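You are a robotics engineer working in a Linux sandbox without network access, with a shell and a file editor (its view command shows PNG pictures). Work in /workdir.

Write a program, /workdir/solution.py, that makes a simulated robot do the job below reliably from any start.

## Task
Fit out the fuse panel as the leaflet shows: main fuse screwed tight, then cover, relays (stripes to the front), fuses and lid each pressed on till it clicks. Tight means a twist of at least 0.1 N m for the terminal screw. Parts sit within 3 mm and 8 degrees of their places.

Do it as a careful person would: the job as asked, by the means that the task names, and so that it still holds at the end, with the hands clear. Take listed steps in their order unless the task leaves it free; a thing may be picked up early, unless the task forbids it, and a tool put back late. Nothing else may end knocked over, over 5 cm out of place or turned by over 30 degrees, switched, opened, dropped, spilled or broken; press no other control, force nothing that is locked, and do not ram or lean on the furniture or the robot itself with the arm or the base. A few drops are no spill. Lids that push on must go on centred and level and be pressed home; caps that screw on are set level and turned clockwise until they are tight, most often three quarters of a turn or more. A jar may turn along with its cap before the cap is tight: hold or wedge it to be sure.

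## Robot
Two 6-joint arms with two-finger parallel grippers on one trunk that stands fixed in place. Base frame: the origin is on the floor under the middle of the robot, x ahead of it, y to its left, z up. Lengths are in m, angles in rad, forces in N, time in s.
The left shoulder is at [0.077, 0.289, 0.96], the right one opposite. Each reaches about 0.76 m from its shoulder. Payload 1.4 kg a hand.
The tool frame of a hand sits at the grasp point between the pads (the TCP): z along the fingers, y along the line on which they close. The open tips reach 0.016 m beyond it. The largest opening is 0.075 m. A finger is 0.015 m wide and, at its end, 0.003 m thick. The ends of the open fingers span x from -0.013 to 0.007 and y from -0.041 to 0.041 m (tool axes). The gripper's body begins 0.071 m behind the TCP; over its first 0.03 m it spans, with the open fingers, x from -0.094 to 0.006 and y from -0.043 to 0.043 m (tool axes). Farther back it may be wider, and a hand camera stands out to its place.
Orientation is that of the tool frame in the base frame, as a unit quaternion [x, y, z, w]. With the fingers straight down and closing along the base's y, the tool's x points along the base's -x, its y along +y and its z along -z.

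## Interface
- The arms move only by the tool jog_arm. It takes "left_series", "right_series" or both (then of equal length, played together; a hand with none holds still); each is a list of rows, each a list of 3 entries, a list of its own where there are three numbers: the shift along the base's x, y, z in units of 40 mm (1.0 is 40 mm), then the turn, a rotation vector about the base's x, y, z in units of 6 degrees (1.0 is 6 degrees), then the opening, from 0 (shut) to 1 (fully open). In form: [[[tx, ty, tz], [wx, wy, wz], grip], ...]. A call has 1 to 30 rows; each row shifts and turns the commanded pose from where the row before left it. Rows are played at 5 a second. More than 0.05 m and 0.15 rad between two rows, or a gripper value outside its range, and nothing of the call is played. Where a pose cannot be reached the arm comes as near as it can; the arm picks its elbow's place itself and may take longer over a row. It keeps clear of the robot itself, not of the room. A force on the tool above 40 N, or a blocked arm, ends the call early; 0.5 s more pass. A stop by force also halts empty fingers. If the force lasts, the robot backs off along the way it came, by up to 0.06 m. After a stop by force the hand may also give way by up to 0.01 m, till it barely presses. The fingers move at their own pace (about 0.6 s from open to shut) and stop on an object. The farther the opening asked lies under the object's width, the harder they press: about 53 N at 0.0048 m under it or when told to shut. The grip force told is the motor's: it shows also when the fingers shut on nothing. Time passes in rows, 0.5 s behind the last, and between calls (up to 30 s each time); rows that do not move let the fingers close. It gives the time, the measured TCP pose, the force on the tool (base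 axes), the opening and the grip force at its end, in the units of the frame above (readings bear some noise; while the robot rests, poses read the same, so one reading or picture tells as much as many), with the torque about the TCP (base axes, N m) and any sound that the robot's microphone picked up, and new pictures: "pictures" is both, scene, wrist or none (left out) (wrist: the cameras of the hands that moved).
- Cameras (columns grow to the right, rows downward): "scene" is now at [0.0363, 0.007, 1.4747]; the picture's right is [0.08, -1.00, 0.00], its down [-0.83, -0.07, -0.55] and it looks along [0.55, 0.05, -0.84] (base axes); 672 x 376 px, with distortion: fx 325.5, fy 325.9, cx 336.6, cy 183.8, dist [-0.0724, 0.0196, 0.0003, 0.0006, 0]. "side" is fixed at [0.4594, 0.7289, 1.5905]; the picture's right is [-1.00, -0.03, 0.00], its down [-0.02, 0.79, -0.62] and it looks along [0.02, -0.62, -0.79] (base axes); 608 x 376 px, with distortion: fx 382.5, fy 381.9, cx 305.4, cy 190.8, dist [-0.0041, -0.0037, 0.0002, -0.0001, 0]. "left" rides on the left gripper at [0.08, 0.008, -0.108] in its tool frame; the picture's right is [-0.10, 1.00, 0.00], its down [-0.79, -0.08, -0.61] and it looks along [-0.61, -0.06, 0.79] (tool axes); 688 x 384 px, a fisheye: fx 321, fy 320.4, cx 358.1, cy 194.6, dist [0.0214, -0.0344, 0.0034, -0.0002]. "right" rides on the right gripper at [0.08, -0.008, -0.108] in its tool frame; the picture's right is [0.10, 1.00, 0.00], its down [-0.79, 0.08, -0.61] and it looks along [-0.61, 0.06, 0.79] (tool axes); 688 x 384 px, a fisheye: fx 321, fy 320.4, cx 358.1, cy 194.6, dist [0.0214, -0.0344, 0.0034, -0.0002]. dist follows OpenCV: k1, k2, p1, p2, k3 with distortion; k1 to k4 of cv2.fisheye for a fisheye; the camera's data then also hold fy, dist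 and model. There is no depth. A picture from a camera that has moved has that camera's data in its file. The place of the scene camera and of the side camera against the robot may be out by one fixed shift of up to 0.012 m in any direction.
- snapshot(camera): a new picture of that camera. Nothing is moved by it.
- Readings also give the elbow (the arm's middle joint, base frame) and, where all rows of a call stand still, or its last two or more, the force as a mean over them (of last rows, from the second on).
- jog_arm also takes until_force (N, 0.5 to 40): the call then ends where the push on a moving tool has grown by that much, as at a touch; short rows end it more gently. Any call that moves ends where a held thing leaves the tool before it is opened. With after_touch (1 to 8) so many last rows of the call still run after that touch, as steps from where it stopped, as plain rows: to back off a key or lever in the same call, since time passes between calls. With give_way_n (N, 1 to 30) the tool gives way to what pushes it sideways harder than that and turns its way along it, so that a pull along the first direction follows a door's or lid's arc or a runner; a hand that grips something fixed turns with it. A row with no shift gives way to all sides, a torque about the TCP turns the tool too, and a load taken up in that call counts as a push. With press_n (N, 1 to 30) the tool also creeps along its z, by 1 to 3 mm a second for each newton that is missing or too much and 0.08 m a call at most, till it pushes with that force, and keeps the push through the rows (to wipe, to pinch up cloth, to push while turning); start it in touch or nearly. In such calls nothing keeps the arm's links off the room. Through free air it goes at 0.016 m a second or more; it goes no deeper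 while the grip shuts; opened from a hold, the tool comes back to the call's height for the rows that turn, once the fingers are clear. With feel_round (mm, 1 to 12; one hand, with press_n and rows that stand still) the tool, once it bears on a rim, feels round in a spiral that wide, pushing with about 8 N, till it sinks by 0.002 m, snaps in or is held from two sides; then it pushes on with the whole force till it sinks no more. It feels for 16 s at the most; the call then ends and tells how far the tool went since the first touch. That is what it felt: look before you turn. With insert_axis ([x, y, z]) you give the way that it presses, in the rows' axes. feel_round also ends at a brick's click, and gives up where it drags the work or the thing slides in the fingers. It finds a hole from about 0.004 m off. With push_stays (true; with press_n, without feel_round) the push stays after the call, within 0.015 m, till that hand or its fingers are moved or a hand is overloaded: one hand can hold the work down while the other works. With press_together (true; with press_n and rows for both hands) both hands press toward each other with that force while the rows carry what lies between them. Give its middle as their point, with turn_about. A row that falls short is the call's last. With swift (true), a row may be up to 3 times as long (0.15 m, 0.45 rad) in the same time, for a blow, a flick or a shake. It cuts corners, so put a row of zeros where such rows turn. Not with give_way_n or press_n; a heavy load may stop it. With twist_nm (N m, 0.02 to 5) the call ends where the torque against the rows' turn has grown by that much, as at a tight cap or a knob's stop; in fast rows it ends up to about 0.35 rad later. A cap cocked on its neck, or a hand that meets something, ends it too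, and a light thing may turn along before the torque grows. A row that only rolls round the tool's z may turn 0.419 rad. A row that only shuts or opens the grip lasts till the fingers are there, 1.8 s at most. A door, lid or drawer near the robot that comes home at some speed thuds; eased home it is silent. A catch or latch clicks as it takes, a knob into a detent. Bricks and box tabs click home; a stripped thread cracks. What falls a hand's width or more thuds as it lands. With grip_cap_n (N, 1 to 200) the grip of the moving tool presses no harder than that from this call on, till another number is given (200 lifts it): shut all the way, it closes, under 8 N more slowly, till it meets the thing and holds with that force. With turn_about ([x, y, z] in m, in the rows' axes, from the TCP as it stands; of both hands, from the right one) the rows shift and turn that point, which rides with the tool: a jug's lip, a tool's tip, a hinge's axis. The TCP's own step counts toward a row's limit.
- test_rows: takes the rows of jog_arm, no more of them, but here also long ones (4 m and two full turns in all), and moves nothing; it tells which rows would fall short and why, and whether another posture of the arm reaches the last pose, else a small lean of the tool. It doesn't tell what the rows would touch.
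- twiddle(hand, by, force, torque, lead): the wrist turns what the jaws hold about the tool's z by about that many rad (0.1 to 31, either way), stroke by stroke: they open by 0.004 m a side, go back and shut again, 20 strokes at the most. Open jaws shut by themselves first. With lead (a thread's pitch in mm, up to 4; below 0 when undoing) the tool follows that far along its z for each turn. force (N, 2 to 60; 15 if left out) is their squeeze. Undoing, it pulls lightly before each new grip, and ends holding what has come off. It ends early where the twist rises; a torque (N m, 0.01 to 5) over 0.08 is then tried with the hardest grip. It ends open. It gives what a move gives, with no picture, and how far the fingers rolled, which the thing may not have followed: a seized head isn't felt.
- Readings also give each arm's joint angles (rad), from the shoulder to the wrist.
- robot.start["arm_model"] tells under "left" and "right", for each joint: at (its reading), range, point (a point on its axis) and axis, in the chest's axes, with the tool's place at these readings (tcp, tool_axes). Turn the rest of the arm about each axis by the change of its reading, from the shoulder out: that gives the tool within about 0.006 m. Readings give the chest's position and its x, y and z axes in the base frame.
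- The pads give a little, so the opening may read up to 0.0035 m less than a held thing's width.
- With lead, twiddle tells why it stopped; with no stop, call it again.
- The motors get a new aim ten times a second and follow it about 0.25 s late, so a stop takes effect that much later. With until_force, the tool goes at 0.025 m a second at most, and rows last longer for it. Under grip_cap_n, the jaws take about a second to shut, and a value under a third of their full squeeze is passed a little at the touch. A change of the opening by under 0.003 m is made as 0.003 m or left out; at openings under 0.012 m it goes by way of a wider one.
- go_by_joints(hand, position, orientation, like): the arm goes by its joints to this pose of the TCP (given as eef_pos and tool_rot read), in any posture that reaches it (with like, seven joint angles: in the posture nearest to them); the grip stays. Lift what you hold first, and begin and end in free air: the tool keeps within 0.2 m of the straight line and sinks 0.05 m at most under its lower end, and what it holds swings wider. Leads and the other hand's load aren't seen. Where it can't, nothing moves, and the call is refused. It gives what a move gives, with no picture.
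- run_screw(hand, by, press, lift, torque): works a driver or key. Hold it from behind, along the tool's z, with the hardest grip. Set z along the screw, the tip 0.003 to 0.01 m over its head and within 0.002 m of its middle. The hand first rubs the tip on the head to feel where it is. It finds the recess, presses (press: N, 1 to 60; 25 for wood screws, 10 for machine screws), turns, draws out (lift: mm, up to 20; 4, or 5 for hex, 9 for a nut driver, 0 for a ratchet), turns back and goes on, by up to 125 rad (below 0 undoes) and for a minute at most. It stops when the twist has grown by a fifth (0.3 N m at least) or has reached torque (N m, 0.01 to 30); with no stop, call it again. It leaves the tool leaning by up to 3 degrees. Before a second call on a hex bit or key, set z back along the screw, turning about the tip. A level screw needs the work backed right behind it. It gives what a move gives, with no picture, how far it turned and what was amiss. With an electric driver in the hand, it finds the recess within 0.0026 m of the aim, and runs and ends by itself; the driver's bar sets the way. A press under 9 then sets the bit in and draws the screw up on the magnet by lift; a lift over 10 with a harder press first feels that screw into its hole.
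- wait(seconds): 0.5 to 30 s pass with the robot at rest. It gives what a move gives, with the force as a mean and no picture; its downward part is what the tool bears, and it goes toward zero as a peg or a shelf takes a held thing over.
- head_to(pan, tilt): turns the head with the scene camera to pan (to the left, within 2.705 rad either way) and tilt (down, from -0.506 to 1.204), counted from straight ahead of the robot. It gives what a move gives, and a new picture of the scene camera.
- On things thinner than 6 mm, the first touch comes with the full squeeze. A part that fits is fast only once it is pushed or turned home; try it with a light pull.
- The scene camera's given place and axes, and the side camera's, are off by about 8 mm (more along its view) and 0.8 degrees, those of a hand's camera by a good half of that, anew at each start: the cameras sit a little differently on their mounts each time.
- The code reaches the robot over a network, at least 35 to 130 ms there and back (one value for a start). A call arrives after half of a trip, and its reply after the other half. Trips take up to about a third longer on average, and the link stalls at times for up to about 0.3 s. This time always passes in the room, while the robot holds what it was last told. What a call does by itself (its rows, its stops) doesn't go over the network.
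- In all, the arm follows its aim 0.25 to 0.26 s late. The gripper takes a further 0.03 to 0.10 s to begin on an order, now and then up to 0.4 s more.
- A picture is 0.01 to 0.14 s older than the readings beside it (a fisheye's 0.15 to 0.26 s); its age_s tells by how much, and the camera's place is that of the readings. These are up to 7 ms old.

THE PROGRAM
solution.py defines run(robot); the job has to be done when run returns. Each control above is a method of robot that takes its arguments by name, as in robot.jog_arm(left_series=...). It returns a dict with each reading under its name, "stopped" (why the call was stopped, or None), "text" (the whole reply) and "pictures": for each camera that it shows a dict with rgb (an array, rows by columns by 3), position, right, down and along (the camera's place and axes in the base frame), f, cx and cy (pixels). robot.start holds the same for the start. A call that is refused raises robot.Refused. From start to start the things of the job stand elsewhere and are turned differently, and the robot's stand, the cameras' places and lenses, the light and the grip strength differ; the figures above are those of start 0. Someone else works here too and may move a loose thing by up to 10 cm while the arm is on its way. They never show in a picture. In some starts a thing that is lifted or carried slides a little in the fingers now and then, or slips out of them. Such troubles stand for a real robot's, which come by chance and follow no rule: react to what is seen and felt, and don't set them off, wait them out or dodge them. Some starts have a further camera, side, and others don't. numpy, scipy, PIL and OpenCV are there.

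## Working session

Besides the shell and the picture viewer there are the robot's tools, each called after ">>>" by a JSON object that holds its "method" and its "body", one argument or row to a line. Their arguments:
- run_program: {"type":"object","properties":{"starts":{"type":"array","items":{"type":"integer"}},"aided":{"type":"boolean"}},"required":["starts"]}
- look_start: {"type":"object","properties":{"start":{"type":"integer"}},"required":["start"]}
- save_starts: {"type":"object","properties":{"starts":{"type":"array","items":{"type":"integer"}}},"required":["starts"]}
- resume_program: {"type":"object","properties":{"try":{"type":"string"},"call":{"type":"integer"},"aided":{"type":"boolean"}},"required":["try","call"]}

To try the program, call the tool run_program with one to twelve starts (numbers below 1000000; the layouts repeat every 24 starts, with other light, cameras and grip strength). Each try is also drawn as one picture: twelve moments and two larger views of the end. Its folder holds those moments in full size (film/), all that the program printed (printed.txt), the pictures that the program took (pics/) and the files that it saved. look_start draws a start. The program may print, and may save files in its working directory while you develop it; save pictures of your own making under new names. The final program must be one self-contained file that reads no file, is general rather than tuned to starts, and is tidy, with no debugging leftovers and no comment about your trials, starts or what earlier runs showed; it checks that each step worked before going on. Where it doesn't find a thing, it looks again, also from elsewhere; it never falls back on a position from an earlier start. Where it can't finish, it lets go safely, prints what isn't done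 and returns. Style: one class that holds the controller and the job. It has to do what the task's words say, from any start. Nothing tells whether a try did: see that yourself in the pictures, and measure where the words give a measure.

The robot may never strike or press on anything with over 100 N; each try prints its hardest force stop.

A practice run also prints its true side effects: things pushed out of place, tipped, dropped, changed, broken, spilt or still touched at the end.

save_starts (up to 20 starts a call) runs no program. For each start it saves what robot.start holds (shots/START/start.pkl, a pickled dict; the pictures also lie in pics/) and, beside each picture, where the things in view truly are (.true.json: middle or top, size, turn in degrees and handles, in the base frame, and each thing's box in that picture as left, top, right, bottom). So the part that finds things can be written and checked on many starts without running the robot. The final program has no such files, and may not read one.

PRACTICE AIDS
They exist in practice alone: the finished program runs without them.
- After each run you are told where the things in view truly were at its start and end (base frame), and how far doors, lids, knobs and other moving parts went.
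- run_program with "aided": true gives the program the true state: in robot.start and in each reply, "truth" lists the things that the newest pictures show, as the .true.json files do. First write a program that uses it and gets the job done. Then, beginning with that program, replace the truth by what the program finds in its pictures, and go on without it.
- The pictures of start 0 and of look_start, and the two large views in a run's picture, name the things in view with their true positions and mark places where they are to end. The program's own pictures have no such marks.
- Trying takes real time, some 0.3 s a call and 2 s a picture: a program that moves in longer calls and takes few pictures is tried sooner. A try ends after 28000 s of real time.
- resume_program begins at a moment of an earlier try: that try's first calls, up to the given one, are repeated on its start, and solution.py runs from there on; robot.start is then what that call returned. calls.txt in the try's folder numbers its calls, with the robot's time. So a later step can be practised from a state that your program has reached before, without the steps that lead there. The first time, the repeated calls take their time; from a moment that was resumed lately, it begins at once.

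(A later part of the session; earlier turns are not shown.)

```bash
cd /workdir; ls shots; mkdir -p tmp; cat > tmp/ov.py <<'E'
import pickle, json, glob, numpy as np, cv2
for s in range(24):
    d=pickle.load(open(f'shots/{s}/start.pkl','rb'))
    things={}
    t=json.load(open(f'shots/{s}/pics/000_scene.true.json'))['things']
    print(s, list(d['pictures']), d['head pan, tilt'], d['chest position'], d['left_eef_pos'], d['right_eef_pos'])
    for x in t:
        if 'fuse' in x['name'] and x['size'][0]<0.012: continue
        print('    ',x['name'],x['centre'],x['size'],x['yaw'],x['foot_top_z'])
    print('    ',[(x['name'].split()[0],x['yaw']) for x in t if x['size'][0]<0.012])
E
python3 tmp/ov.py
```

```text
0
1
10
11
12
13
14
15
16
17
18
19
2
20
21
22
23
3
4
5
6
7
8
9
0 ['scene', 'right', 'left', 'side'] [0.086, 0.99] [0.0002, -0.0001, 0.9599] [0.3148, 0.1138, 0.9739] [0.2928, -0.1604, 1.0267]
     main fuse [0.646, -0.123, 0.763] [0.019, 0.068, 0.015] -85.0 [0.756, 0.771]
     blue relay [0.489, -0.167, 0.773] [0.028, 0.028, 0.037] -165.0 [0.755, 0.792]
     white relay [0.423, -0.122, 0.773] [0.028, 0.028, 0.037] -75.0 [0.755, 0.792]
     white relay [0.474, -0.109, 0.773] [0.028, 0.028, 0.037] -75.0 [0.755, 0.792]
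     brown relay [0.439, -0.18, 0.773] [0.028, 0.028, 0.037] 15.0 [0.755, 0.792]
     terminal cover [0.518, -0.334, 0.755] [0.029, 0.081, 0.03] -84.0 [0.74, 0.769]
     fuse panel lid [0.642, 0.361, 0.772] [0.275, 0.111, 0.064] -87.0 [0.74, 0.804]
     fuse holder [0.458, 0.288, 0.753] [0.16, 0.11, 0.026] -99.0 [0.74, 0.766]
     [('green', -99.0), ('yellow', -99.0), ('red', -99.0), ('orange', -99.0), ('blue', -99.0), ('orange', -99.0), ('yellow', -99.0), ('green', -99.0)]
1 ['scene', 'right', 'left', 'side'] [0.007, 1.018] [0.0001, -0.0, 0.96] [0.2745, 0.4469, 0.9957] [0.2458, -0.4773, 0.9739]
     main fuse [0.762, -0.164, 0.763] [0.019, 0.068, 0.015] -107.0 [0.756, 0.771]
     blue relay [0.536, -0.233, 0.773] [0.028, 0.028, 0.037] -144.0 [0.755, 0.792]
     white relay [0.459, -0.215, 0.773] [0.028, 0.028, 0.037] -54.0 [0.755, 0.792]
     white relay [0.501, -0.184, 0.773] [0.028, 0.028, 0.037] -54.0 [0.755, 0.792]
     brown relay [0.494, -0.264, 0.773] [0.028, 0.028, 0.037] 36.0 [0.755, 0.792]
     terminal screw [0.724, -0.213, 0.76] [0.011, 0.011, 0.016] -107.0 [0.752, 0.768]
     terminal screw [0.766, -0.226, 0.76] [0.011, 0.011, 0.016] -107.0 [0.752, 0.768]
     terminal cover [0.678, -0.324, 0.755] [0.029, 0.081, 0.03] -112.0 [0.74, 0.769]
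     [('green', -108.0), ('yellow', -108.0), ('red', -108.0), ('orange', -108.0), ('blue', -108.0), ('orange', -108.0), ('yellow', -108.0), ('green', -108.0), ('terminal', -107.0), ('terminal', -107.0)]
2 ['scene', 'right', 'left', 'side'] [0.082, 1.025] [-0.0001, 0.0001, 0.9601] [0.2702, 0.0401, 0.9741] [0.3512, -0.2274, 0.9741]
     main fuse [0.614, -0.195, 0.763] [0.019, 0.068, 0.015] -66.0 [0.756, 0.771]
     blue relay [0.419, -0.294, 0.773] [0.028, 0.028, 0.037] 165.0 [0.755, 0.792]
     white relay [0.384, -0.223, 0.773] [0.028, 0.028, 0.037] -105.0 [0.755, 0.792]
     white relay [0.434, -0.236, 0.773] [0.028, 0.028, 0.037] -105.0 [0.755, 0.792]
     brown relay [0.369, -0.281, 0.773] [0.028, 0.028, 0.037] -15.0 [0.755, 0.792]
     terminal cover [0.72, -0.342, 0.755] [0.029, 0.081, 0.03] -77.0 [0.74, 0.769]
     fuse panel lid [0.617, 0.357, 0.772] [0.275, 0.111, 0.064] -83.0 [0.74, 0.804]
     relay holder [0.402, -0.259, 0.753] [0.12, 0.11, 0.026] -105.0 [0.74, 0.766]
     [('green', -101.0), ('yellow', -101.0), ('red', -101.0), ('orange', -101.0), ('blue', -101.0), ('orange', -101.0), ('yellow', -101.0), ('green', -101.0)]
3 ['scene', 'right', 'left', 'side'] [0.164, 0.892] [0.0001, 0.0, 0.9598] [0.2653, 0.0643, 1.0076] [0.2422, -0.4837, 1.0249]
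     main fuse [0.572, -0.172, 0.761] [0.019, 0.068, 0.015] -133.0 [0.749, 0.773]
     blue relay [0.42, -0.234, 0.773] [0.028, 0.028, 0.037] -168.0 [0.755, 0.792]
     white relay [0.356, -0.186, 0.773] [0.028, 0.028, 0.037] -78.0 [0.755, 0.792]
     white relay [0.407, -0.175, 0.773] [0.028, 0.028, 0.037] -78.0 [0.755, 0.792]
     brown relay [0.369, -0.245, 0.773] [0.028, 0.028, 0.037] 12.0 [0.755, 0.792]
     terminal cover [0.64, -0.38, 0.755] [0.029, 0.081, 0.03] -180.0 [0.74, 0.769]
     fuse panel lid [0.587, 0.348, 0.772] [0.275, 0.111, 0.064] -96.0 [0.74, 0.804]
     stubby screwdriver [0.493, -0.362, 0.794] [0.095, 0.036, 0.033] -71.0 [0.745, 0.843]
     [('green', -103.0), ('yellow', -103.0), ('red', -103.0), ('orange', -103.0), ('blue', -103.0), ('orange', -103.0), ('yellow', -103.0), ('green', -103.0)]
4 ['scene', 'right', 'left', 'side'] [0.021, 0.948] [-0.0002, -0.0, 0.96] [0.2647, 0.4596, 0.9719] [0.2968, -0.1532, 0.9743]
     main fuse [0.676, -0.053, 0.763] [0.019, 0.068, 0.015] -95.0 [0.756, 0.771]
     blue relay [0.509, -0.198, 0.773] [0.028, 0.028, 0.037] -179.0 [0.755, 0.792]
     white relay [0.455, -0.138, 0.773] [0.028, 0.028, 0.037] -89.0 [0.755, 0.792]
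     white relay [0.507, -0.138, 0.773] [0.028, 0.028, 0.037] -89.0 [0.755, 0.792]
     brown relay [0.457, -0.198, 0.773] [0.028, 0.028, 0.037] 1.0 [0.755, 0.792]
     terminal cover [0.656, -0.198, 0.755] [0.029, 0.081, 0.03] -112.0 [0.74, 0.769]
     fuse panel lid [0.648, 0.348, 0.772] [0.275, 0.111, 0.064] -82.0 [0.74, 0.804]
     stubby screwdriver [0.424, -0.319, 0.794] [0.095, 0.036, 0.033] -105.0 [0.745, 0.843]
     [('green', -90.0), ('yellow', -90.0), ('red', -90.0), ('orange', -90.0), ('blue', -90.0), ('orange', -90.0), ('yellow', -90.0), ('green', -90.0)]
5 ['scene', 'right', 'left', 'side'] [0.106, 0.899] [0.0002, -0.0, 0.96] [0.3201, 0.0976, 0.9742] [0.3124, -0.2411, 1.0192]
     main fuse [0.627, -0.238, 0.763] [0.019, 0.068, 0.015] -62.0 [0.756, 0.771]
     blue relay [0.497, -0.332, 0.773] [0.028, 0.028, 0.037] 165.0 [0.755, 0.792]
     white relay [0.462, -0.261, 0.773] [0.028, 0.028, 0.037] -105.0 [0.755, 0.792]
     white relay [0.513, -0.274, 0.773] [0.028, 0.028, 0.037] -105.0 [0.755, 0.792]
     brown relay [0.446, -0.318, 0.773] [0.028, 0.028, 0.037] -15.0 [0.755, 0.792]
     terminal cover [0.756, -0.38, 0.755] [0.029, 0.081, 0.03] -97.0 [0.74, 0.769]
     fuse panel lid [0.657, 0.276, 0.772] [0.275, 0.111, 0.064] -104.0 [0.74, 0.804]
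     relay holder [0.48, -0.296, 0.753] [0.12, 0.11, 0.026] -105.0 [0.74, 0.766]
     [('green', -85.0), ('yellow', -85.0), ('red', -85.0), ('orange', -85.0), ('blue', -85.0), ('orange', -85.0), ('yellow', -85.0), ('green', -85.0)]
6 ['scene', 'right', 'left', 'side'] [0.171, 0.881] [0.0, 0.0, 0.9602] [0.2647, 0.0664, 0.9745] [0.2346, -0.4891, 1.0033]
     main fuse [0.638, -0.205, 0.763] [0.019, 0.068, 0.015] -121.0 [0.756, 0.771]
     blue relay [0.444, -0.253, 0.773] [0.028, 0.028, 0.037] 161.0 [0.755, 0.792]
     white relay [0.415, -0.179, 0.773] [0.028, 0.028, 0.037] -109.0 [0.755, 0.792]
     white relay [0.464, -0.196, 0.773] [0.028, 0.028, 0.037] -109.0 [0.755, 0.792]
     brown relay [0.395, -0.235, 0.773] [0.028, 0.028, 0.037] -19.0 [0.755, 0.792]
     terminal screw [0.589, -0.243, 0.76] [0.011, 0.011, 0.016] -121.0 [0.752, 0.768]
     terminal screw [0.627, -0.266, 0.76] [0.011, 0.011, 0.016] -121.0 [0.752, 0.768]
     terminal cover [0.638, -0.348, 0.755] [0.029, 0.081, 0.03] -94.0 [0.74, 0.769]
     [('green', -105.0), ('yellow', -105.0), ('red', -105.0), ('orange', -105.0), ('blue', -105.0), ('orange', -105.0), ('yellow', -105.0), ('green', -105.0), ('terminal', -121.0), ('terminal', -121.0)]
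7 ['scene', 'right', 'left', 'side'] [0.267, 0.85] [0.0, 0.0003, 0.96] [0.2792, 0.433, 0.9713] [0.3426, -0.1959, 0.9744]
     main fuse [0.686, -0.18, 0.763] [0.019, 0.068, 0.015] -115.0 [0.756, 0.771]
     blue relay [0.47, -0.269, 0.773] [0.028, 0.028, 0.037] 153.0 [0.755, 0.792]
     white relay [0.451, -0.192, 0.773] [0.028, 0.028, 0.037] -117.0 [0.755, 0.792]
     white relay [0.497, -0.215, 0.773] [0.028, 0.028, 0.037] -117.0 [0.755, 0.792]
     brown relay [0.424, -0.245, 0.773] [0.028, 0.028, 0.037] -27.0 [0.755, 0.792]
     terminal cover [0.732, -0.329, 0.755] [0.029, 0.081, 0.03] -112.0 [0.74, 0.769]
     fuse panel lid [0.65, 0.319, 0.772] [0.275, 0.111, 0.064] -108.0 [0.74, 0.804]
     relay holder [0.46, -0.23, 0.753] [0.12, 0.11, 0.026] -117.0 [0.74, 0.766]
     [('green', -103.0), ('yellow', -103.0), ('red', -103.0), ('orange', -103.0), ('blue', -103.0), ('orange', -103.0), ('yellow', -103.0), ('green', -103.0)]
8 ['scene', 'right', 'left', 'side'] [0.126, 1.047] [0.0001, -0.0002, 0.96] [0.269, 0.0472, 0.9744] [0.3264, -0.2209, 0.9994]
     main fuse [0.532, -0.176, 0.763] [0.019, 0.068, 0.015] -105.0 [0.756, 0.771]
     blue relay [0.385, -0.249, 0.773] [0.028, 0.028, 0.037] -168.0 [0.755, 0.792]
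     white relay [0.321, -0.201, 0.773] [0.028, 0.028, 0.037] -78.0 [0.755, 0.792]
     white relay [0.372, -0.19, 0.773] [0.028, 0.028, 0.037] -78.0 [0.755, 0.792]
     brown relay [0.334, -0.26, 0.773] [0.028, 0.028, 0.037] 12.0 [0.755, 0.792]
     terminal screw [0.495, -0.226, 0.76] [0.011, 0.011, 0.016] -105.0 [0.752, 0.768]
     terminal cover [0.431, -0.353, 0.755] [0.029, 0.081, 0.03] -115.0 [0.74, 0.769]
     fuse panel lid [0.545, 0.321, 0.772] [0.275, 0.111, 0.064] -80.0 [0.74, 0.804]
     [('green', -87.0), ('yellow', -87.0), ('red', -87.0), ('orange', -87.0), ('blue', -87.0), ('orange', -87.0), ('yellow', -87.0), ('green', -87.0), ('terminal', -105.0)]
9 ['scene', 'right', 'left', 'side'] [0.368, 0.845] [0.0002, 0.0001, 0.96] [0.2561, 0.093, 1.0105] [0.2597, -0.4608, 1.0279]
     main fuse [0.627, -0.115, 0.763] [0.019, 0.068, 0.015] -93.0 [0.756, 0.771]
     blue relay [0.47, -0.197, 0.773] [0.028, 0.028, 0.037] 178.0 [0.755, 0.792]
     white relay [0.419, -0.135, 0.773] [0.028, 0.028, 0.037] -92.0 [0.755, 0.792]
     white relay [0.471, -0.137, 0.773] [0.028, 0.028, 0.037] -92.0 [0.755, 0.792]
     brown relay [0.418, -0.195, 0.773] [0.028, 0.028, 0.037] -2.0 [0.755, 0.792]
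     terminal screw [0.602, -0.172, 0.76] [0.011, 0.011, 0.016] -93.0 [0.752, 0.768]
     terminal screw [0.646, -0.174, 0.76] [0.011, 0.011, 0.016] -93.0 [0.752, 0.768]
     terminal cover [0.718, -0.249, 0.755] [0.029, 0.081, 0.03] -101.0 [0.74, 0.769]
     [('green', -97.0), ('yellow', -97.0), ('red', -97.0), ('orange', -97.0), ('blue', -97.0), ('orange', -97.0), ('yellow', -97.0), ('green', -97.0), ('terminal', -93.0), ('terminal', -93.0)]
10 ['scene', 'right', 'left', 'side'] [0.07, 0.986] [-0.0, 0.0001, 0.9599] [0.3207, 0.094, 0.9743] [0.2974, -0.1542, 0.9743]
     main fuse [0.595, -0.134, 0.763] [0.019, 0.068, 0.015] -98.0 [0.756, 0.771]
     blue relay [0.45, -0.227, 0.773] [0.028, 0.028, 0.037] 171.0 [0.755, 0.792]
     white relay [0.408, -0.159, 0.773] [0.028, 0.028, 0.037] -99.0 [0.755, 0.792]
     white relay [0.46, -0.168, 0.773] [0.028, 0.028, 0.037] -99.0 [0.755, 0.792]
     brown relay [0.399, -0.219, 0.773] [0.028, 0.028, 0.037] -9.0 [0.755, 0.792]
     terminal cover [0.614, -0.292, 0.755] [0.029, 0.081, 0.03] 32.0 [0.74, 0.769]
     fuse panel lid [0.565, 0.381, 0.772] [0.275, 0.111, 0.064] -96.0 [0.74, 0.804]
     relay holder [0.429, -0.193, 0.753] [0.12, 0.11, 0.026] -99.0 [0.74, 0.766]
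     [('green', -79.0), ('yellow', -79.0), ('red', -79.0), ('orange', -79.0), ('blue', -79.0), ('orange', -79.0), ('yellow', -79.0), ('green', -79.0)]
11 ['scene', 'right', 'left', 'side'] [0.031, 0.991] [-0.0001, -0.0, 0.9598] [0.3138, 0.1157, 0.9743] [0.3415, -0.1991, 0.9741]
     main fuse [0.601, -0.205, 0.763] [0.019, 0.068, 0.015] -84.0 [0.756, 0.771]
     blue relay [0.431, -0.234, 0.773] [0.028, 0.028, 0.037] 164.0 [0.755, 0.792]
     white relay [0.397, -0.162, 0.773] [0.028, 0.028, 0.037] -106.0 [0.755, 0.792]
     white relay [0.447, -0.176, 0.773] [0.028, 0.028, 0.037] -106.0 [0.755, 0.792]
     brown relay [0.381, -0.219, 0.773] [0.028, 0.028, 0.037] -16.0 [0.755, 0.792]
     terminal screw [0.585, -0.265, 0.76] [0.011, 0.011, 0.016] -84.0 [0.752, 0.768]
     terminal screw [0.629, -0.26, 0.76] [0.011, 0.011, 0.016] -84.0 [0.752, 0.768]
     terminal cover [0.655, -0.328, 0.755] [0.029, 0.081, 0.03] -82.0 [0.74, 0.769]
     [('green', -71.0), ('yellow', -71.0), ('red', -71.0), ('orange', -71.0), ('blue', -71.0), ('orange', -71.0), ('yellow', -71.0), ('green', -71.0), ('terminal', -84.0), ('terminal', -84.0)]
12 ['scene', 'right', 'left', 'side'] [0.312, 0.927] [-0.0001, 0.0001, 0.96] [0.257, 0.0918, 1.0118] [0.2546, -0.4688, 0.9735]
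     main fuse [0.66, -0.14, 0.763] [0.019, 0.068, 0.015] 114.0 [0.756, 0.771]
     blue relay [0.51, -0.221, 0.773] [0.028, 0.028, 0.037] 174.0 [0.755, 0.792]
     white relay [0.465, -0.156, 0.773] [0.028, 0.028, 0.037] -96.0 [0.755, 0.792]
     white relay [0.516, -0.162, 0.773] [0.028, 0.028, 0.037] -96.0 [0.755, 0.792]
     brown relay [0.458, -0.216, 0.773] [0.028, 0.028, 0.037] -6.0 [0.755, 0.792]
     terminal cover [0.606, -0.333, 0.755] [0.029, 0.081, 0.03] -110.0 [0.74, 0.769]
     fuse panel lid [0.621, 0.352, 0.772] [0.275, 0.111, 0.064] -74.0 [0.74, 0.804]
     stubby screwdriver [0.502, -0.329, 0.794] [0.095, 0.036, 0.033] -104.0 [0.745, 0.843]
     [('green', -91.0), ('yellow', -91.0), ('red', -91.0), ('orange', -91.0), ('blue', -91.0), ('orange', -91.0), ('yellow', -91.0), ('green', -91.0)]
13 ['scene', 'right', 'left', 'side'] [-0.251, 0.824] [0.0003, 0.0, 0.9601] [0.2926, 0.4122, 0.9738] [0.3168, -0.2358, 0.9742]
     main fuse [0.69, -0.259, 0.763] [0.019, 0.068, 0.015] -82.0 [0.756, 0.771]
     blue relay [0.458, -0.254, 0.773] [0.028, 0.028, 0.037] -177.0 [0.755, 0.792]
     white relay [0.403, -0.197, 0.773] [0.028, 0.028, 0.037] -87.0 [0.755, 0.792]
     white relay [0.455, -0.194, 0.773] [0.028, 0.028, 0.037] -87.0 [0.755, 0.792]
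     brown relay [0.406, -0.256, 0.773] [0.028, 0.028, 0.037] 3.0 [0.755, 0.792]
     terminal cover [0.652, -0.426, 0.755] [0.029, 0.081, 0.03] -122.0 [0.74, 0.769]
     fuse panel lid [0.642, 0.277, 0.772] [0.275, 0.111, 0.064] -89.0 [0.74, 0.804]
     relay holder [0.43, -0.225, 0.753] [0.12, 0.11, 0.026] -87.0 [0.74, 0.766]
     [('green', -65.0), ('yellow', -65.0), ('red', -65.0), ('orange', -65.0), ('blue', -65.0), ('orange', -65.0), ('yellow', -65.0), ('green', -65.0)]
14 ['scene', 'right', 'left', 'side'] [0.244, 0.984] [-0.0, 0.0002, 0.96] [0.2668, 0.45, 0.9714] [0.2521, -0.4716, 0.9744]
     main fuse [0.62, -0.152, 0.763] [0.019, 0.068, 0.015] -102.0 [0.756, 0.771]
     blue relay [0.449, -0.191, 0.773] [0.028, 0.028, 0.037] 175.0 [0.755, 0.792]
     white relay [0.402, -0.127, 0.773] [0.028, 0.028, 0.037] -95.0 [0.755, 0.792]
     white relay [0.454, -0.131, 0.773] [0.028, 0.028, 0.037] -95.0 [0.755, 0.792]
     brown relay [0.397, -0.186, 0.773] [0.028, 0.028, 0.037] -5.0 [0.755, 0.792]
     terminal screw [0.586, -0.204, 0.76] [0.011, 0.011, 0.016] -102.0 [0.752, 0.768]
     terminal screw [0.629, -0.213, 0.76] [0.011, 0.011, 0.016] -102.0 [0.752, 0.768]
     terminal cover [0.744, -0.316, 0.755] [0.029, 0.081, 0.03] -5.0 [0.74, 0.769]
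     [('green', -68.0), ('yellow', -68.0), ('red', -68.0), ('orange', -68.0), ('blue', -68.0), ('orange', -68.0), ('yellow', -68.0), ('green', -68.0), ('terminal', -102.0), ('terminal', -102.0)]
15 ['scene', 'right', 'left', 'side'] [-0.113, 0.836] [0.0002, 0.0001, 0.9599] [0.3168, 0.1046, 0.9743] [0.2518, -0.4739, 0.973]
     main fuse [0.613, -0.171, 0.763] [0.019, 0.068, 0.015] -93.0 [0.756, 0.771]
     blue relay [0.458, -0.213, 0.773] [0.028, 0.028, 0.037] 174.0 [0.755, 0.792]
     white relay [0.413, -0.148, 0.773] [0.028, 0.028, 0.037] -96.0 [0.755, 0.792]
     white relay [0.465, -0.154, 0.773] [0.028, 0.028, 0.037] -96.0 [0.755, 0.792]
     brown relay [0.406, -0.207, 0.773] [0.028, 0.028, 0.037] -6.0 [0.755, 0.792]
     terminal screw [0.589, -0.228, 0.76] [0.011, 0.011, 0.016] -93.0 [0.752, 0.768]
     terminal screw [0.633, -0.23, 0.76] [0.011, 0.011, 0.016] -93.0 [0.752, 0.768]
     terminal cover [0.758, -0.28, 0.755] [0.029, 0.081, 0.03] -55.0 [0.74, 0.769]
     [('green', -101.0), ('yellow', -101.0), ('red', -101.0), ('orange', -101.0), ('blue', -101.0), ('orange', -101.0), ('yellow', -101.0), ('green', -101.0), ('terminal', -93.0), ('terminal', -93.0)]
16 ['scene', 'right', 'left', 'side'] [-0.147, 0.888] [0.0001, 0.0001, 0.9602] [0.2806, 0.4313, 0.9718] [0.3252, -0.2215, 0.9747]
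     main fuse [0.581, -0.187, 0.763] [0.019, 0.068, 0.015] -81.0 [0.756, 0.771]
     blue relay [0.372, -0.259, 0.773] [0.028, 0.028, 0.037] -172.0 [0.755, 0.792]
     white relay [0.312, -0.206, 0.773] [0.028, 0.028, 0.037] -82.0 [0.755, 0.792]
     white relay [0.363, -0.199, 0.773] [0.028, 0.028, 0.037] -82.0 [0.755, 0.792]
     brown relay [0.32, -0.266, 0.773] [0.028, 0.028, 0.037] 8.0 [0.755, 0.792]
     terminal screw [0.611, -0.241, 0.76] [0.011, 0.011, 0.016] -81.0 [0.752, 0.768]
     terminal cover [0.571, -0.374, 0.755] [0.029, 0.081, 0.03] 52.0 [0.74, 0.769]
     fuse panel lid [0.555, 0.327, 0.772] [0.275, 0.111, 0.064] -95.0 [0.74, 0.804]
     [('green', -91.0), ('yellow', -91.0), ('red', -91.0), ('orange', -91.0), ('blue', -91.0), ('orange', -91.0), ('yellow', -91.0), ('green', -91.0), ('terminal', -81.0)]
17 ['scene', 'right', 'left', 'side'] [0.276, 1.152] [0.0, -0.0001, 0.96] [0.2755, 0.4383, 0.9711] [0.2421, -0.4814, 0.9731]
     main fuse [0.581, -0.169, 0.763] [0.019, 0.068, 0.015] -63.0 [0.756, 0.771]
     blue relay [0.425, -0.225, 0.773] [0.028, 0.028, 0.037] 180.0 [0.755, 0.792]
     white relay [0.373, -0.165, 0.773] [0.028, 0.028, 0.037] -90.0 [0.755, 0.792]
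     white relay [0.425, -0.165, 0.773] [0.028, 0.028, 0.037] -90.0 [0.755, 0.792]
     brown relay [0.373, -0.225, 0.773] [0.028, 0.028, 0.037] 0.0 [0.755, 0.792]
     terminal cover [0.597, -0.388, 0.755] [0.029, 0.081, 0.03] -91.0 [0.74, 0.769]
     fuse panel lid [0.675, 0.339, 0.772] [0.275, 0.111, 0.064] -74.0 [0.74, 0.804]
     fuse holder [0.448, 0.319, 0.753] [0.16, 0.11, 0.026] -105.0 [0.74, 0.766]
     [('green', -105.0), ('yellow', -105.0), ('red', -105.0), ('orange', -105.0), ('blue', -105.0), ('orange', -105.0), ('yellow', -105.0), ('green', -105.0)]
18 ['scene', 'right', 'left', 'side'] [0.188, 1.028] [0.0001, -0.0, 0.9599] [0.2665, 0.0628, 0.974] [0.3304, -0.2172, 0.9741]
     main fuse [0.599, -0.207, 0.763] [0.019, 0.068, 0.015] -115.0 [0.756, 0.771]
     blue relay [0.439, -0.228, 0.773] [0.028, 0.028, 0.037] 160.0 [0.755, 0.792]
     white relay [0.41, -0.154, 0.773] [0.028, 0.028, 0.037] -110.0 [0.755, 0.792]
     white relay [0.459, -0.171, 0.773] [0.028, 0.028, 0.037] -110.0 [0.755, 0.792]
     brown relay [0.39, -0.21, 0.773] [0.028, 0.028, 0.037] -20.0 [0.755, 0.792]
     terminal cover [0.713, -0.286, 0.755] [0.029, 0.081, 0.03] -90.0 [0.74, 0.769]
     fuse panel lid [0.546, 0.358, 0.772] [0.275, 0.111, 0.064] -90.0 [0.74, 0.804]
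     relay holder [0.425, -0.191, 0.753] [0.12, 0.11, 0.026] -110.0 [0.74, 0.766]
     [('green', -105.0), ('yellow', -105.0), ('red', -105.0), ('orange', -105.0), ('blue', -105.0), ('orange', -105.0), ('yellow', -105.0), ('green', -105.0)]
19 ['scene', 'right', 'left', 'side'] [0.131, 0.834] [0.0001, -0.0, 0.9599] [0.308, 0.1314, 0.9741] [0.2519, -0.4685, 1.0257]
     main fuse [0.734, -0.082, 0.763] [0.019, 0.068, 0.015] -114.0 [0.756, 0.771]
     blue relay [0.502, -0.254, 0.773] [0.028, 0.028, 0.037] 165.0 [0.755, 0.792]
     white relay [0.467, -0.182, 0.773] [0.028, 0.028, 0.037] -105.0 [0.755, 0.792]
     white relay [0.517, -0.196, 0.773] [0.028, 0.028, 0.037] -105.0 [0.755, 0.792]
     brown relay [0.451, -0.24, 0.773] [0.028, 0.028, 0.037] -15.0 [0.755, 0.792]
     terminal cover [0.732, -0.31, 0.755] [0.029, 0.081, 0.03] -106.0 [0.74, 0.769]
     fuse panel lid [0.676, 0.394, 0.772] [0.275, 0.111, 0.064] -110.0 [0.74, 0.804]
     fuse holder [0.485, 0.322, 0.753] [0.16, 0.11, 0.026] -102.0 [0.74, 0.766]
     [('green', -102.0), ('yellow', -102.0), ('red', -102.0), ('orange', -102.0), ('blue', -102.0), ('orange', -102.0), ('yellow', -102.0), ('green', -102.0)]
20 ['scene', 'right', 'left', 'side'] [-0.059, 0.977] [0.0002, 0.0, 0.9601] [0.2791, 0.4345, 0.9717] [0.3247, -0.2264, 0.9738]
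     main fuse [0.627, -0.117, 0.763] [0.019, 0.068, 0.015] -94.0 [0.756, 0.771]
     blue relay [0.436, -0.239, 0.773] [0.028, 0.028, 0.037] 156.0 [0.755, 0.792]
     white relay [0.414, -0.163, 0.773] [0.028, 0.028, 0.037] -114.0 [0.755, 0.792]
     white relay [0.461, -0.184, 0.773] [0.028, 0.028, 0.037] -114.0 [0.755, 0.792]
     brown relay [0.389, -0.217, 0.773] [0.028, 0.028, 0.037] -24.0 [0.755, 0.792]
     terminal cover [0.533, -0.387, 0.755] [0.029, 0.081, 0.03] -160.0 [0.74, 0.769]
     fuse panel lid [0.618, 0.326, 0.772] [0.275, 0.111, 0.064] -99.0 [0.74, 0.804]
     relay holder [0.425, -0.201, 0.753] [0.12, 0.11, 0.026] -114.0 [0.74, 0.766]
     [('green', -91.0), ('yellow', -91.0), ('red', -91.0), ('orange', -91.0), ('blue', -91.0), ('orange', -91.0), ('yellow', -91.0), ('green', -91.0)]
21 ['scene', 'right', 'left', 'side'] [0.129, 1.1] [0.0, 0.0001, 0.9601] [0.2717, 0.0254, 0.975] [0.3411, -0.1994, 0.9744]
     main fuse [0.471, -0.193, 0.763] [0.019, 0.068, 0.015] -78.0 [0.756, 0.771]
     blue relay [0.368, -0.297, 0.773] [0.028, 0.028, 0.037] -164.0 [0.755, 0.792]
     white relay [0.302, -0.253, 0.773] [0.028, 0.028, 0.037] -74.0 [0.755, 0.792]
     white relay [0.352, -0.239, 0.773] [0.028, 0.028, 0.037] -74.0 [0.755, 0.792]
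     brown relay [0.318, -0.311, 0.773] [0.028, 0.028, 0.037] 16.0 [0.755, 0.792]
     terminal screw [0.462, -0.254, 0.76] [0.011, 0.011, 0.016] -78.0 [0.752, 0.768]
     terminal screw [0.505, -0.245, 0.76] [0.011, 0.011, 0.016] -78.0 [0.752, 0.768]
     terminal cover [0.518, -0.351, 0.755] [0.029, 0.081, 0.03] -66.0 [0.74, 0.769]
     [('green', -113.0), ('yellow', -113.0), ('red', -113.0), ('orange', -113.0), ('blue', -113.0), ('orange', -113.0), ('yellow', -113.0), ('green', -113.0), ('terminal', -78.0), ('terminal', -78.0)]
22 ['scene', 'right', 'left', 'side'] [-0.033, 1.087] [0.0001, 0.0, 0.96] [0.3158, 0.1061, 0.9745] [0.2319, -0.4926, 1.0301]
     main fuse [0.602, -0.224, 0.763] [0.019, 0.068, 0.015] -83.0 [0.756, 0.771]
     blue relay [0.411, -0.213, 0.773] [0.028, 0.028, 0.037] -168.0 [0.755, 0.792]
     white relay [0.348, -0.164, 0.773] [0.028, 0.028, 0.037] -78.0 [0.755, 0.792]
     white relay [0.399, -0.154, 0.773] [0.028, 0.028, 0.037] -78.0 [0.755, 0.792]
     brown relay [0.36, -0.223, 0.773] [0.028, 0.028, 0.037] 12.0 [0.755, 0.792]
     terminal cover [0.509, -0.392, 0.755] [0.029, 0.081, 0.03] -75.0 [0.74, 0.769]
     fuse panel lid [0.639, 0.33, 0.772] [0.275, 0.111, 0.064] 104.0 [0.74, 0.804]
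     fuse holder [0.411, 0.255, 0.753] [0.16, 0.11, 0.026] -74.0 [0.74, 0.766]
     [('green', -74.0), ('yellow', -74.0), ('red', -74.0), ('orange', -74.0), ('blue', -74.0), ('orange', -74.0), ('yellow', -74.0), ('green', -74.0)]
23 ['scene', 'right', 'left', 'side'] [-0.016, 0.969] [0.0, -0.0, 0.9601] [0.2561, 0.0967, 1.0076] [0.2412, -0.4829, 1.0191]
     main fuse [0.572, -0.182, 0.763] [0.019, 0.068, 0.015] -68.0 [0.756, 0.771]
     blue relay [0.404, -0.27, 0.773] [0.028, 0.028, 0.037] 153.0 [0.755, 0.792]
     white relay [0.384, -0.193, 0.773] [0.028, 0.028, 0.037] -117.0 [0.755, 0.792]
     white relay [0.431, -0.216, 0.773] [0.028, 0.028, 0.037] -117.0 [0.755, 0.792]
     brown relay [0.357, -0.246, 0.773] [0.028, 0.028, 0.037] -27.0 [0.755, 0.792]
     terminal screw [0.573, -0.244, 0.76] [0.011, 0.011, 0.016] -68.0 [0.752, 0.768]
     terminal screw [0.614, -0.228, 0.76] [0.011, 0.011, 0.016] -68.0 [0.752, 0.768]
     terminal cover [0.686, -0.356, 0.755] [0.029, 0.081, 0.03] -77.0 [0.74, 0.769]
     [('green', -103.0), ('yellow', -103.0), ('red', -103.0), ('orange', -103.0), ('blue', -103.0), ('orange', -103.0), ('yellow', -103.0), ('green', -103.0), ('terminal', -68.0), ('terminal', -68.0)]
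```

```bash
cd /workdir; cat > tmp/mont.py <<'E'
import pickle, numpy as np, cv2
for cam in ['side','scene']:
  for k in range(2):
    ims=[]
    for s in range(k*12,k*12+12):
        d=pickle.load(open(f'shots/{s}/start.pkl','rb'))
        im=d['pictures'][cam]['rgb'][:,:,::-1].copy()
        im=cv2.resize(im,(640,376))
        cv2.putText(im,str(s),(5,25),0,0.9,(0,255,255),2)
        ims.append(im)
    M=np.vstack([np.hstack(ims[i*3:i*3+3]) for i in range(4)])
    cv2.imwrite(f'tmp/m_{cam}{k}.png',M)
E
python3 tmp/mont.py
```

```text
(no output)
```

View /workdir/tmp/m_side0.png

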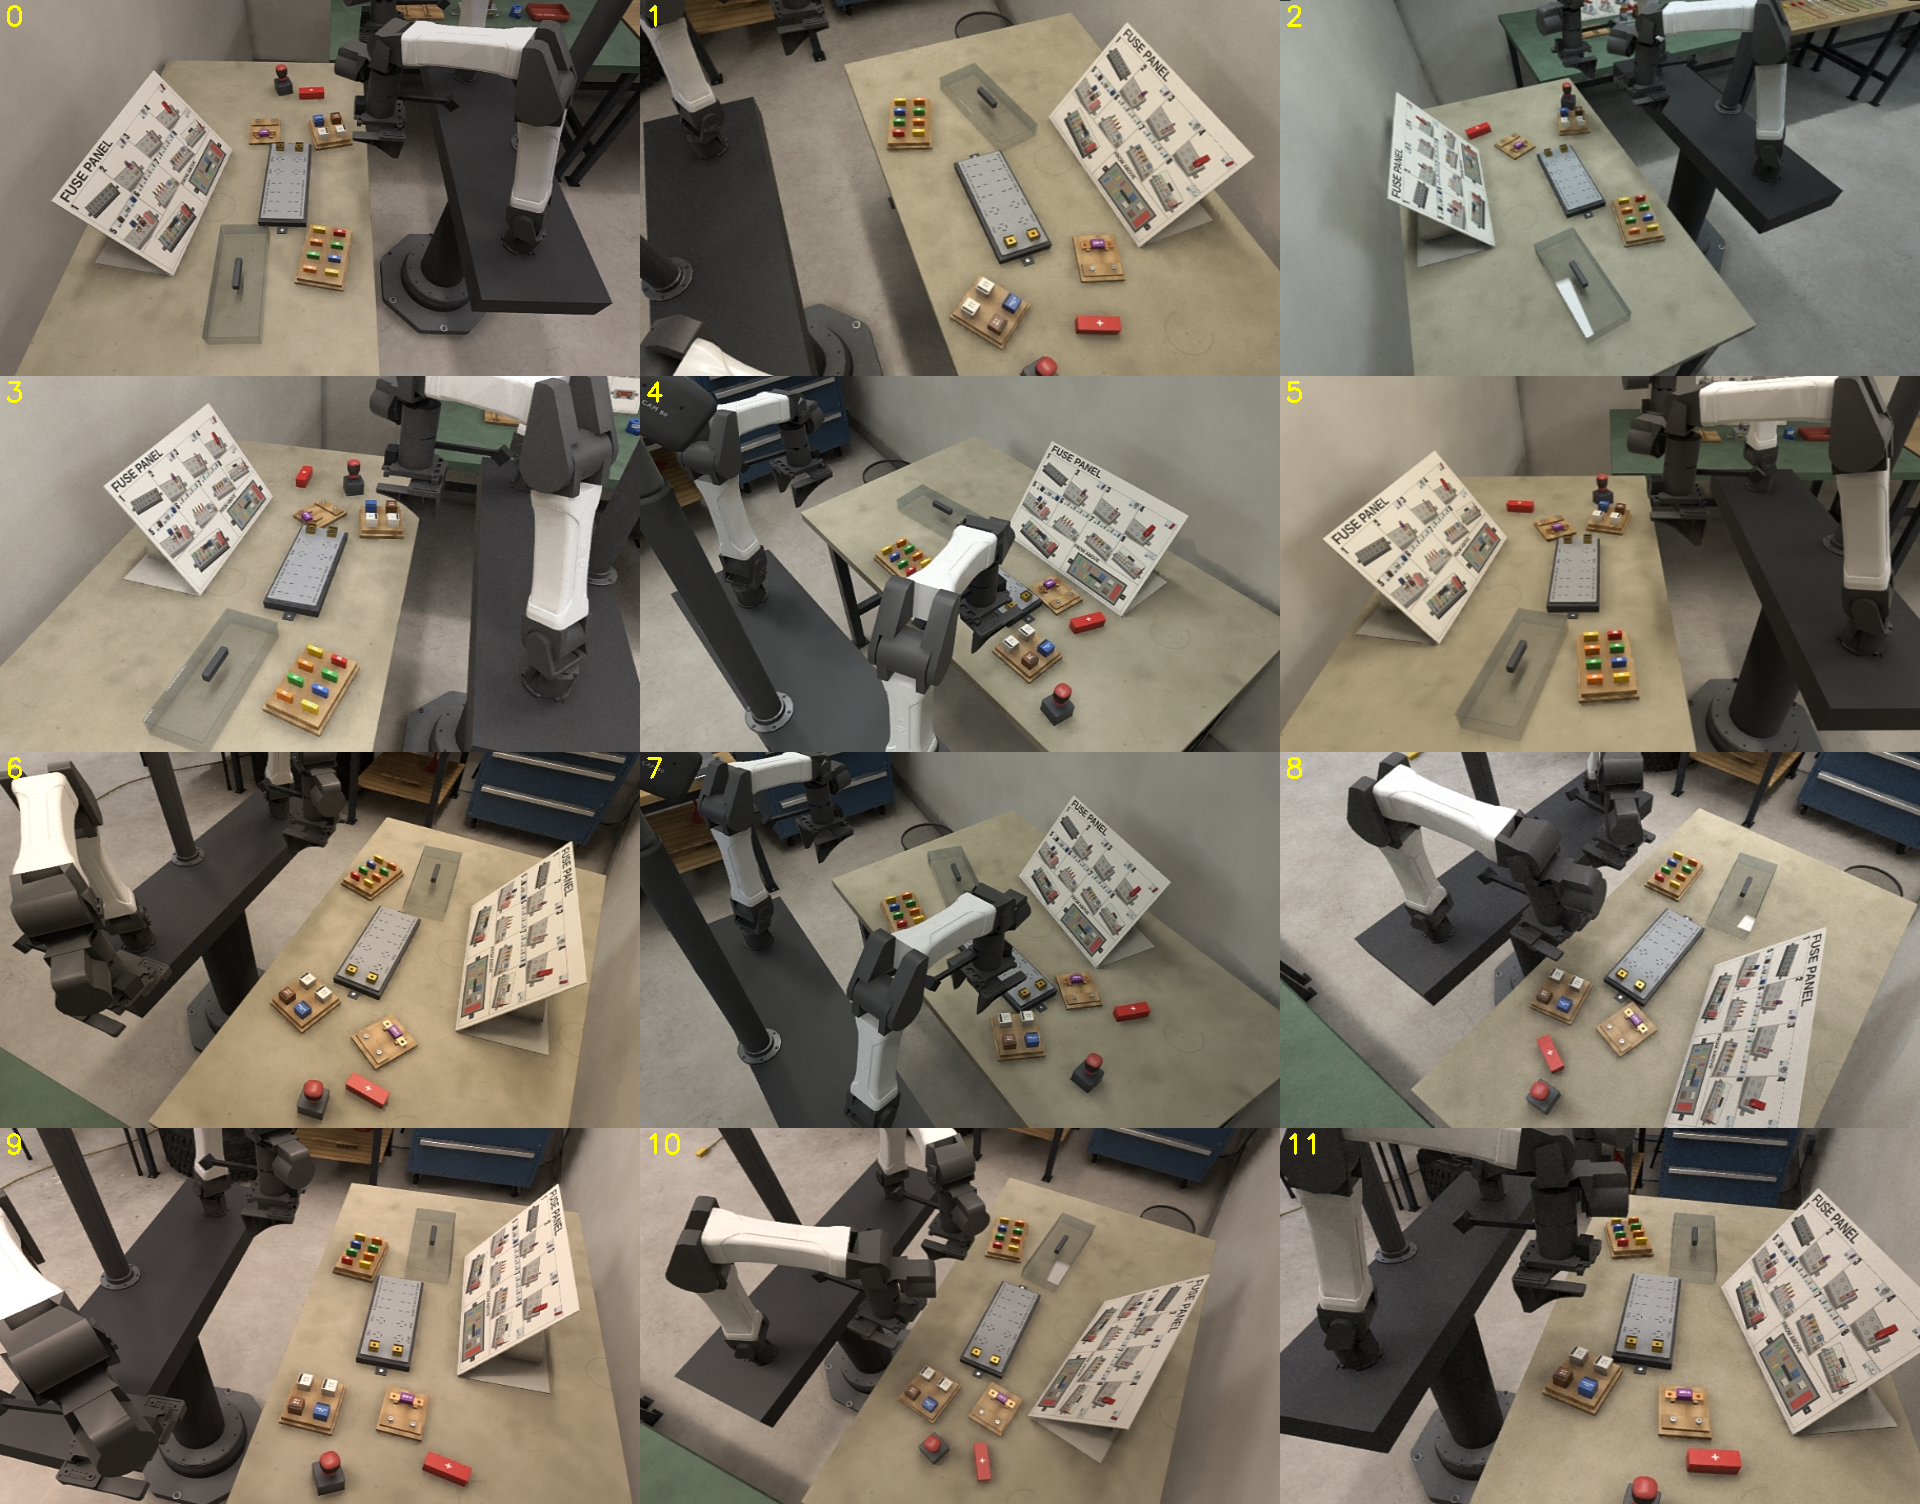

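View /workdir/tmp/m_scene0.png

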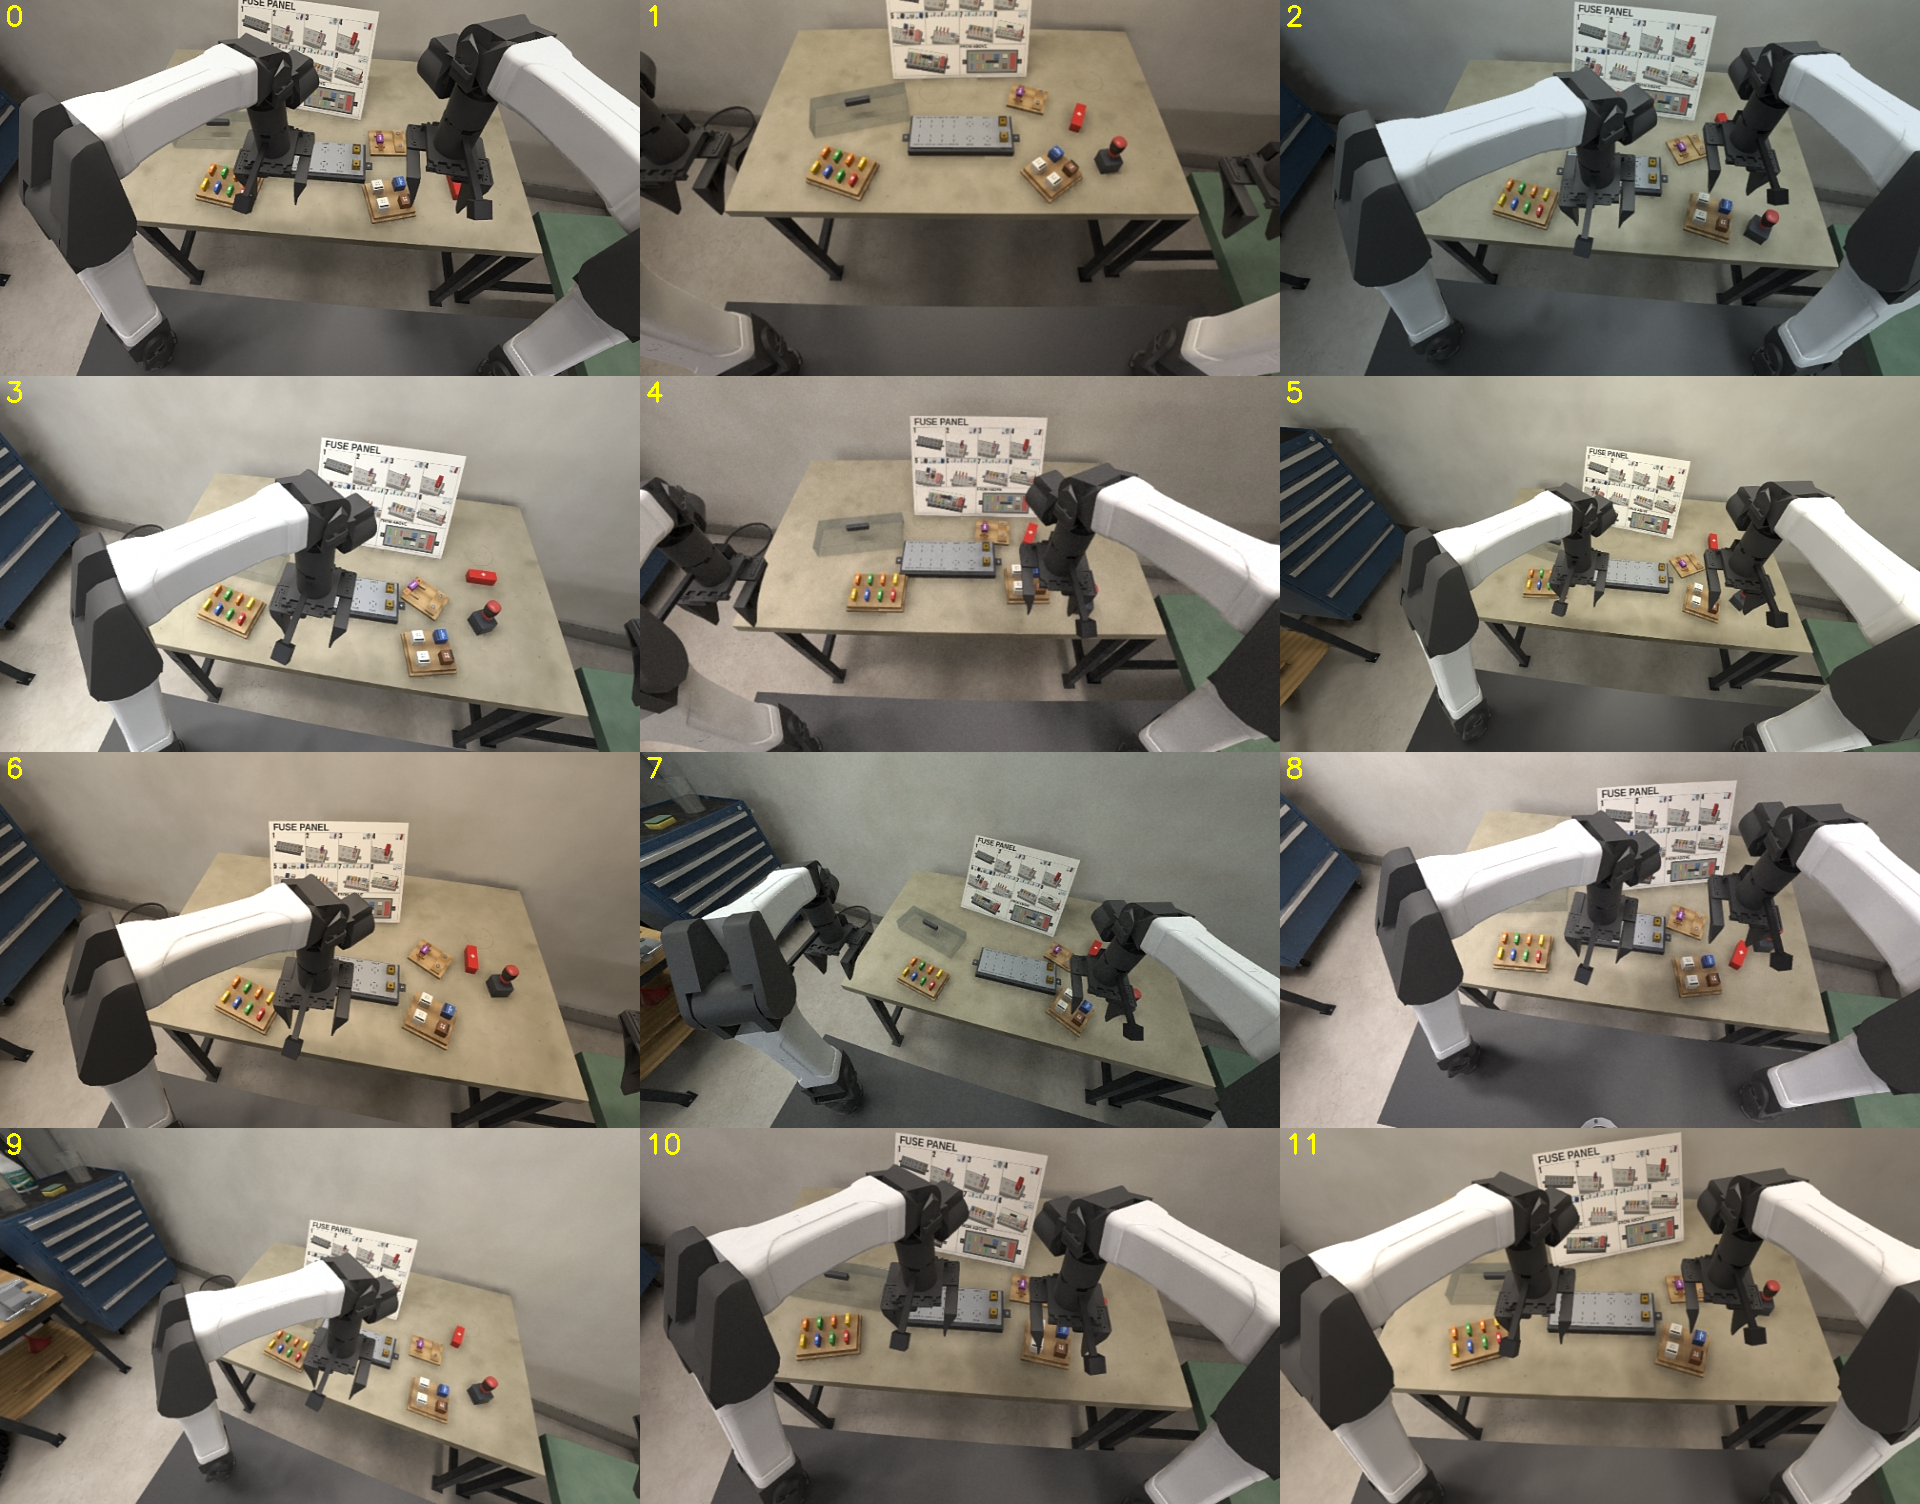

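```bash
cd /workdir; cat > tmp/z.py <<'E'
import sys, cv2, pickle
def crop(path,x0,y0,x1,y1,k,out):
    im=cv2.imread(path)
    c=cv2.resize(im[y0:y1,x0:x1],None,fx=k,fy=k,interpolation=cv2.INTER_CUBIC)
    cv2.imwrite(out,c)
if __name__=='__main__':
    a=sys.argv
    crop(a[1],*map(int,a[2:6]),float(a[6]),a[7] if len(a)>7 else 'tmp/z.png')
E
python3 tmp/z.py shots/1/pics/000_side.png 260 10 600 376 4; cat > tmp/all.py <<'E'
import pickle, json, glob, numpy as np
names=set()
for s in range(24):
    T={}
    for f in glob.glob(f'shots/{s}/pics/*.true.json'):
        for x in json.load(open(f))['things']:
            T[(x['name'],tuple(x['centre']))]=x
            names.add((x['name'],tuple(x['size']),tuple(sorted(k for k in x if k!='box'))))
for n in sorted(names): print(n)
E
python3 tmp/all.py
```

```text
('blue fuse', (0.009, 0.029, 0.034), ('centre', 'foot_top_z', 'name', 'size', 'tilt', 'yaw'))
('blue relay', (0.028, 0.028, 0.037), ('centre', 'foot_top_z', 'name', 'size', 'tilt', 'yaw'))
('brown relay', (0.028, 0.028, 0.037), ('centre', 'foot_top_z', 'name', 'size', 'tilt', 'yaw'))
('fuse holder', (0.16, 0.11, 0.026), ('centre', 'foot_top_z', 'name', 'size', 'tilt', 'yaw'))
('fuse panel lid', (0.275, 0.111, 0.064), ('centre', 'foot_top_z', 'name', 'size', 'tilt', 'yaw'))
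('green fuse', (0.009, 0.029, 0.034), ('centre', 'foot_top_z', 'name', 'size', 'tilt', 'yaw'))
('main fuse', (0.019, 0.068, 0.015), ('centre', 'foot_top_z', 'name', 'size', 'tilt', 'yaw'))
('orange fuse', (0.009, 0.029, 0.034), ('centre', 'foot_top_z', 'name', 'size', 'tilt', 'yaw'))
('red fuse', (0.009, 0.029, 0.034), ('centre', 'foot_top_z', 'name', 'size', 'tilt', 'yaw'))
('relay holder', (0.12, 0.11, 0.026), ('centre', 'foot_top_z', 'name', 'size', 'tilt', 'yaw'))
('stubby screwdriver', (0.095, 0.036, 0.033), ('centre', 'foot_top_z', 'handles', 'name', 'size', 'tilt', 'yaw'))
('terminal cover', (0.029, 0.081, 0.03), ('centre', 'foot_top_z', 'name', 'size', 'tilt', 'yaw'))
('terminal screw', (0.011, 0.011, 0.016), ('centre', 'foot_top_z', 'name', 'size', 'tilt', 'yaw'))
('white relay', (0.028, 0.028, 0.037), ('centre', 'foot_top_z', 'name', 'size', 'tilt', 'yaw'))
('yellow fuse', (0.009, 0.029, 0.034), ('centre', 'foot_top_z', 'name', 'size', 'tilt', 'yaw'))
```

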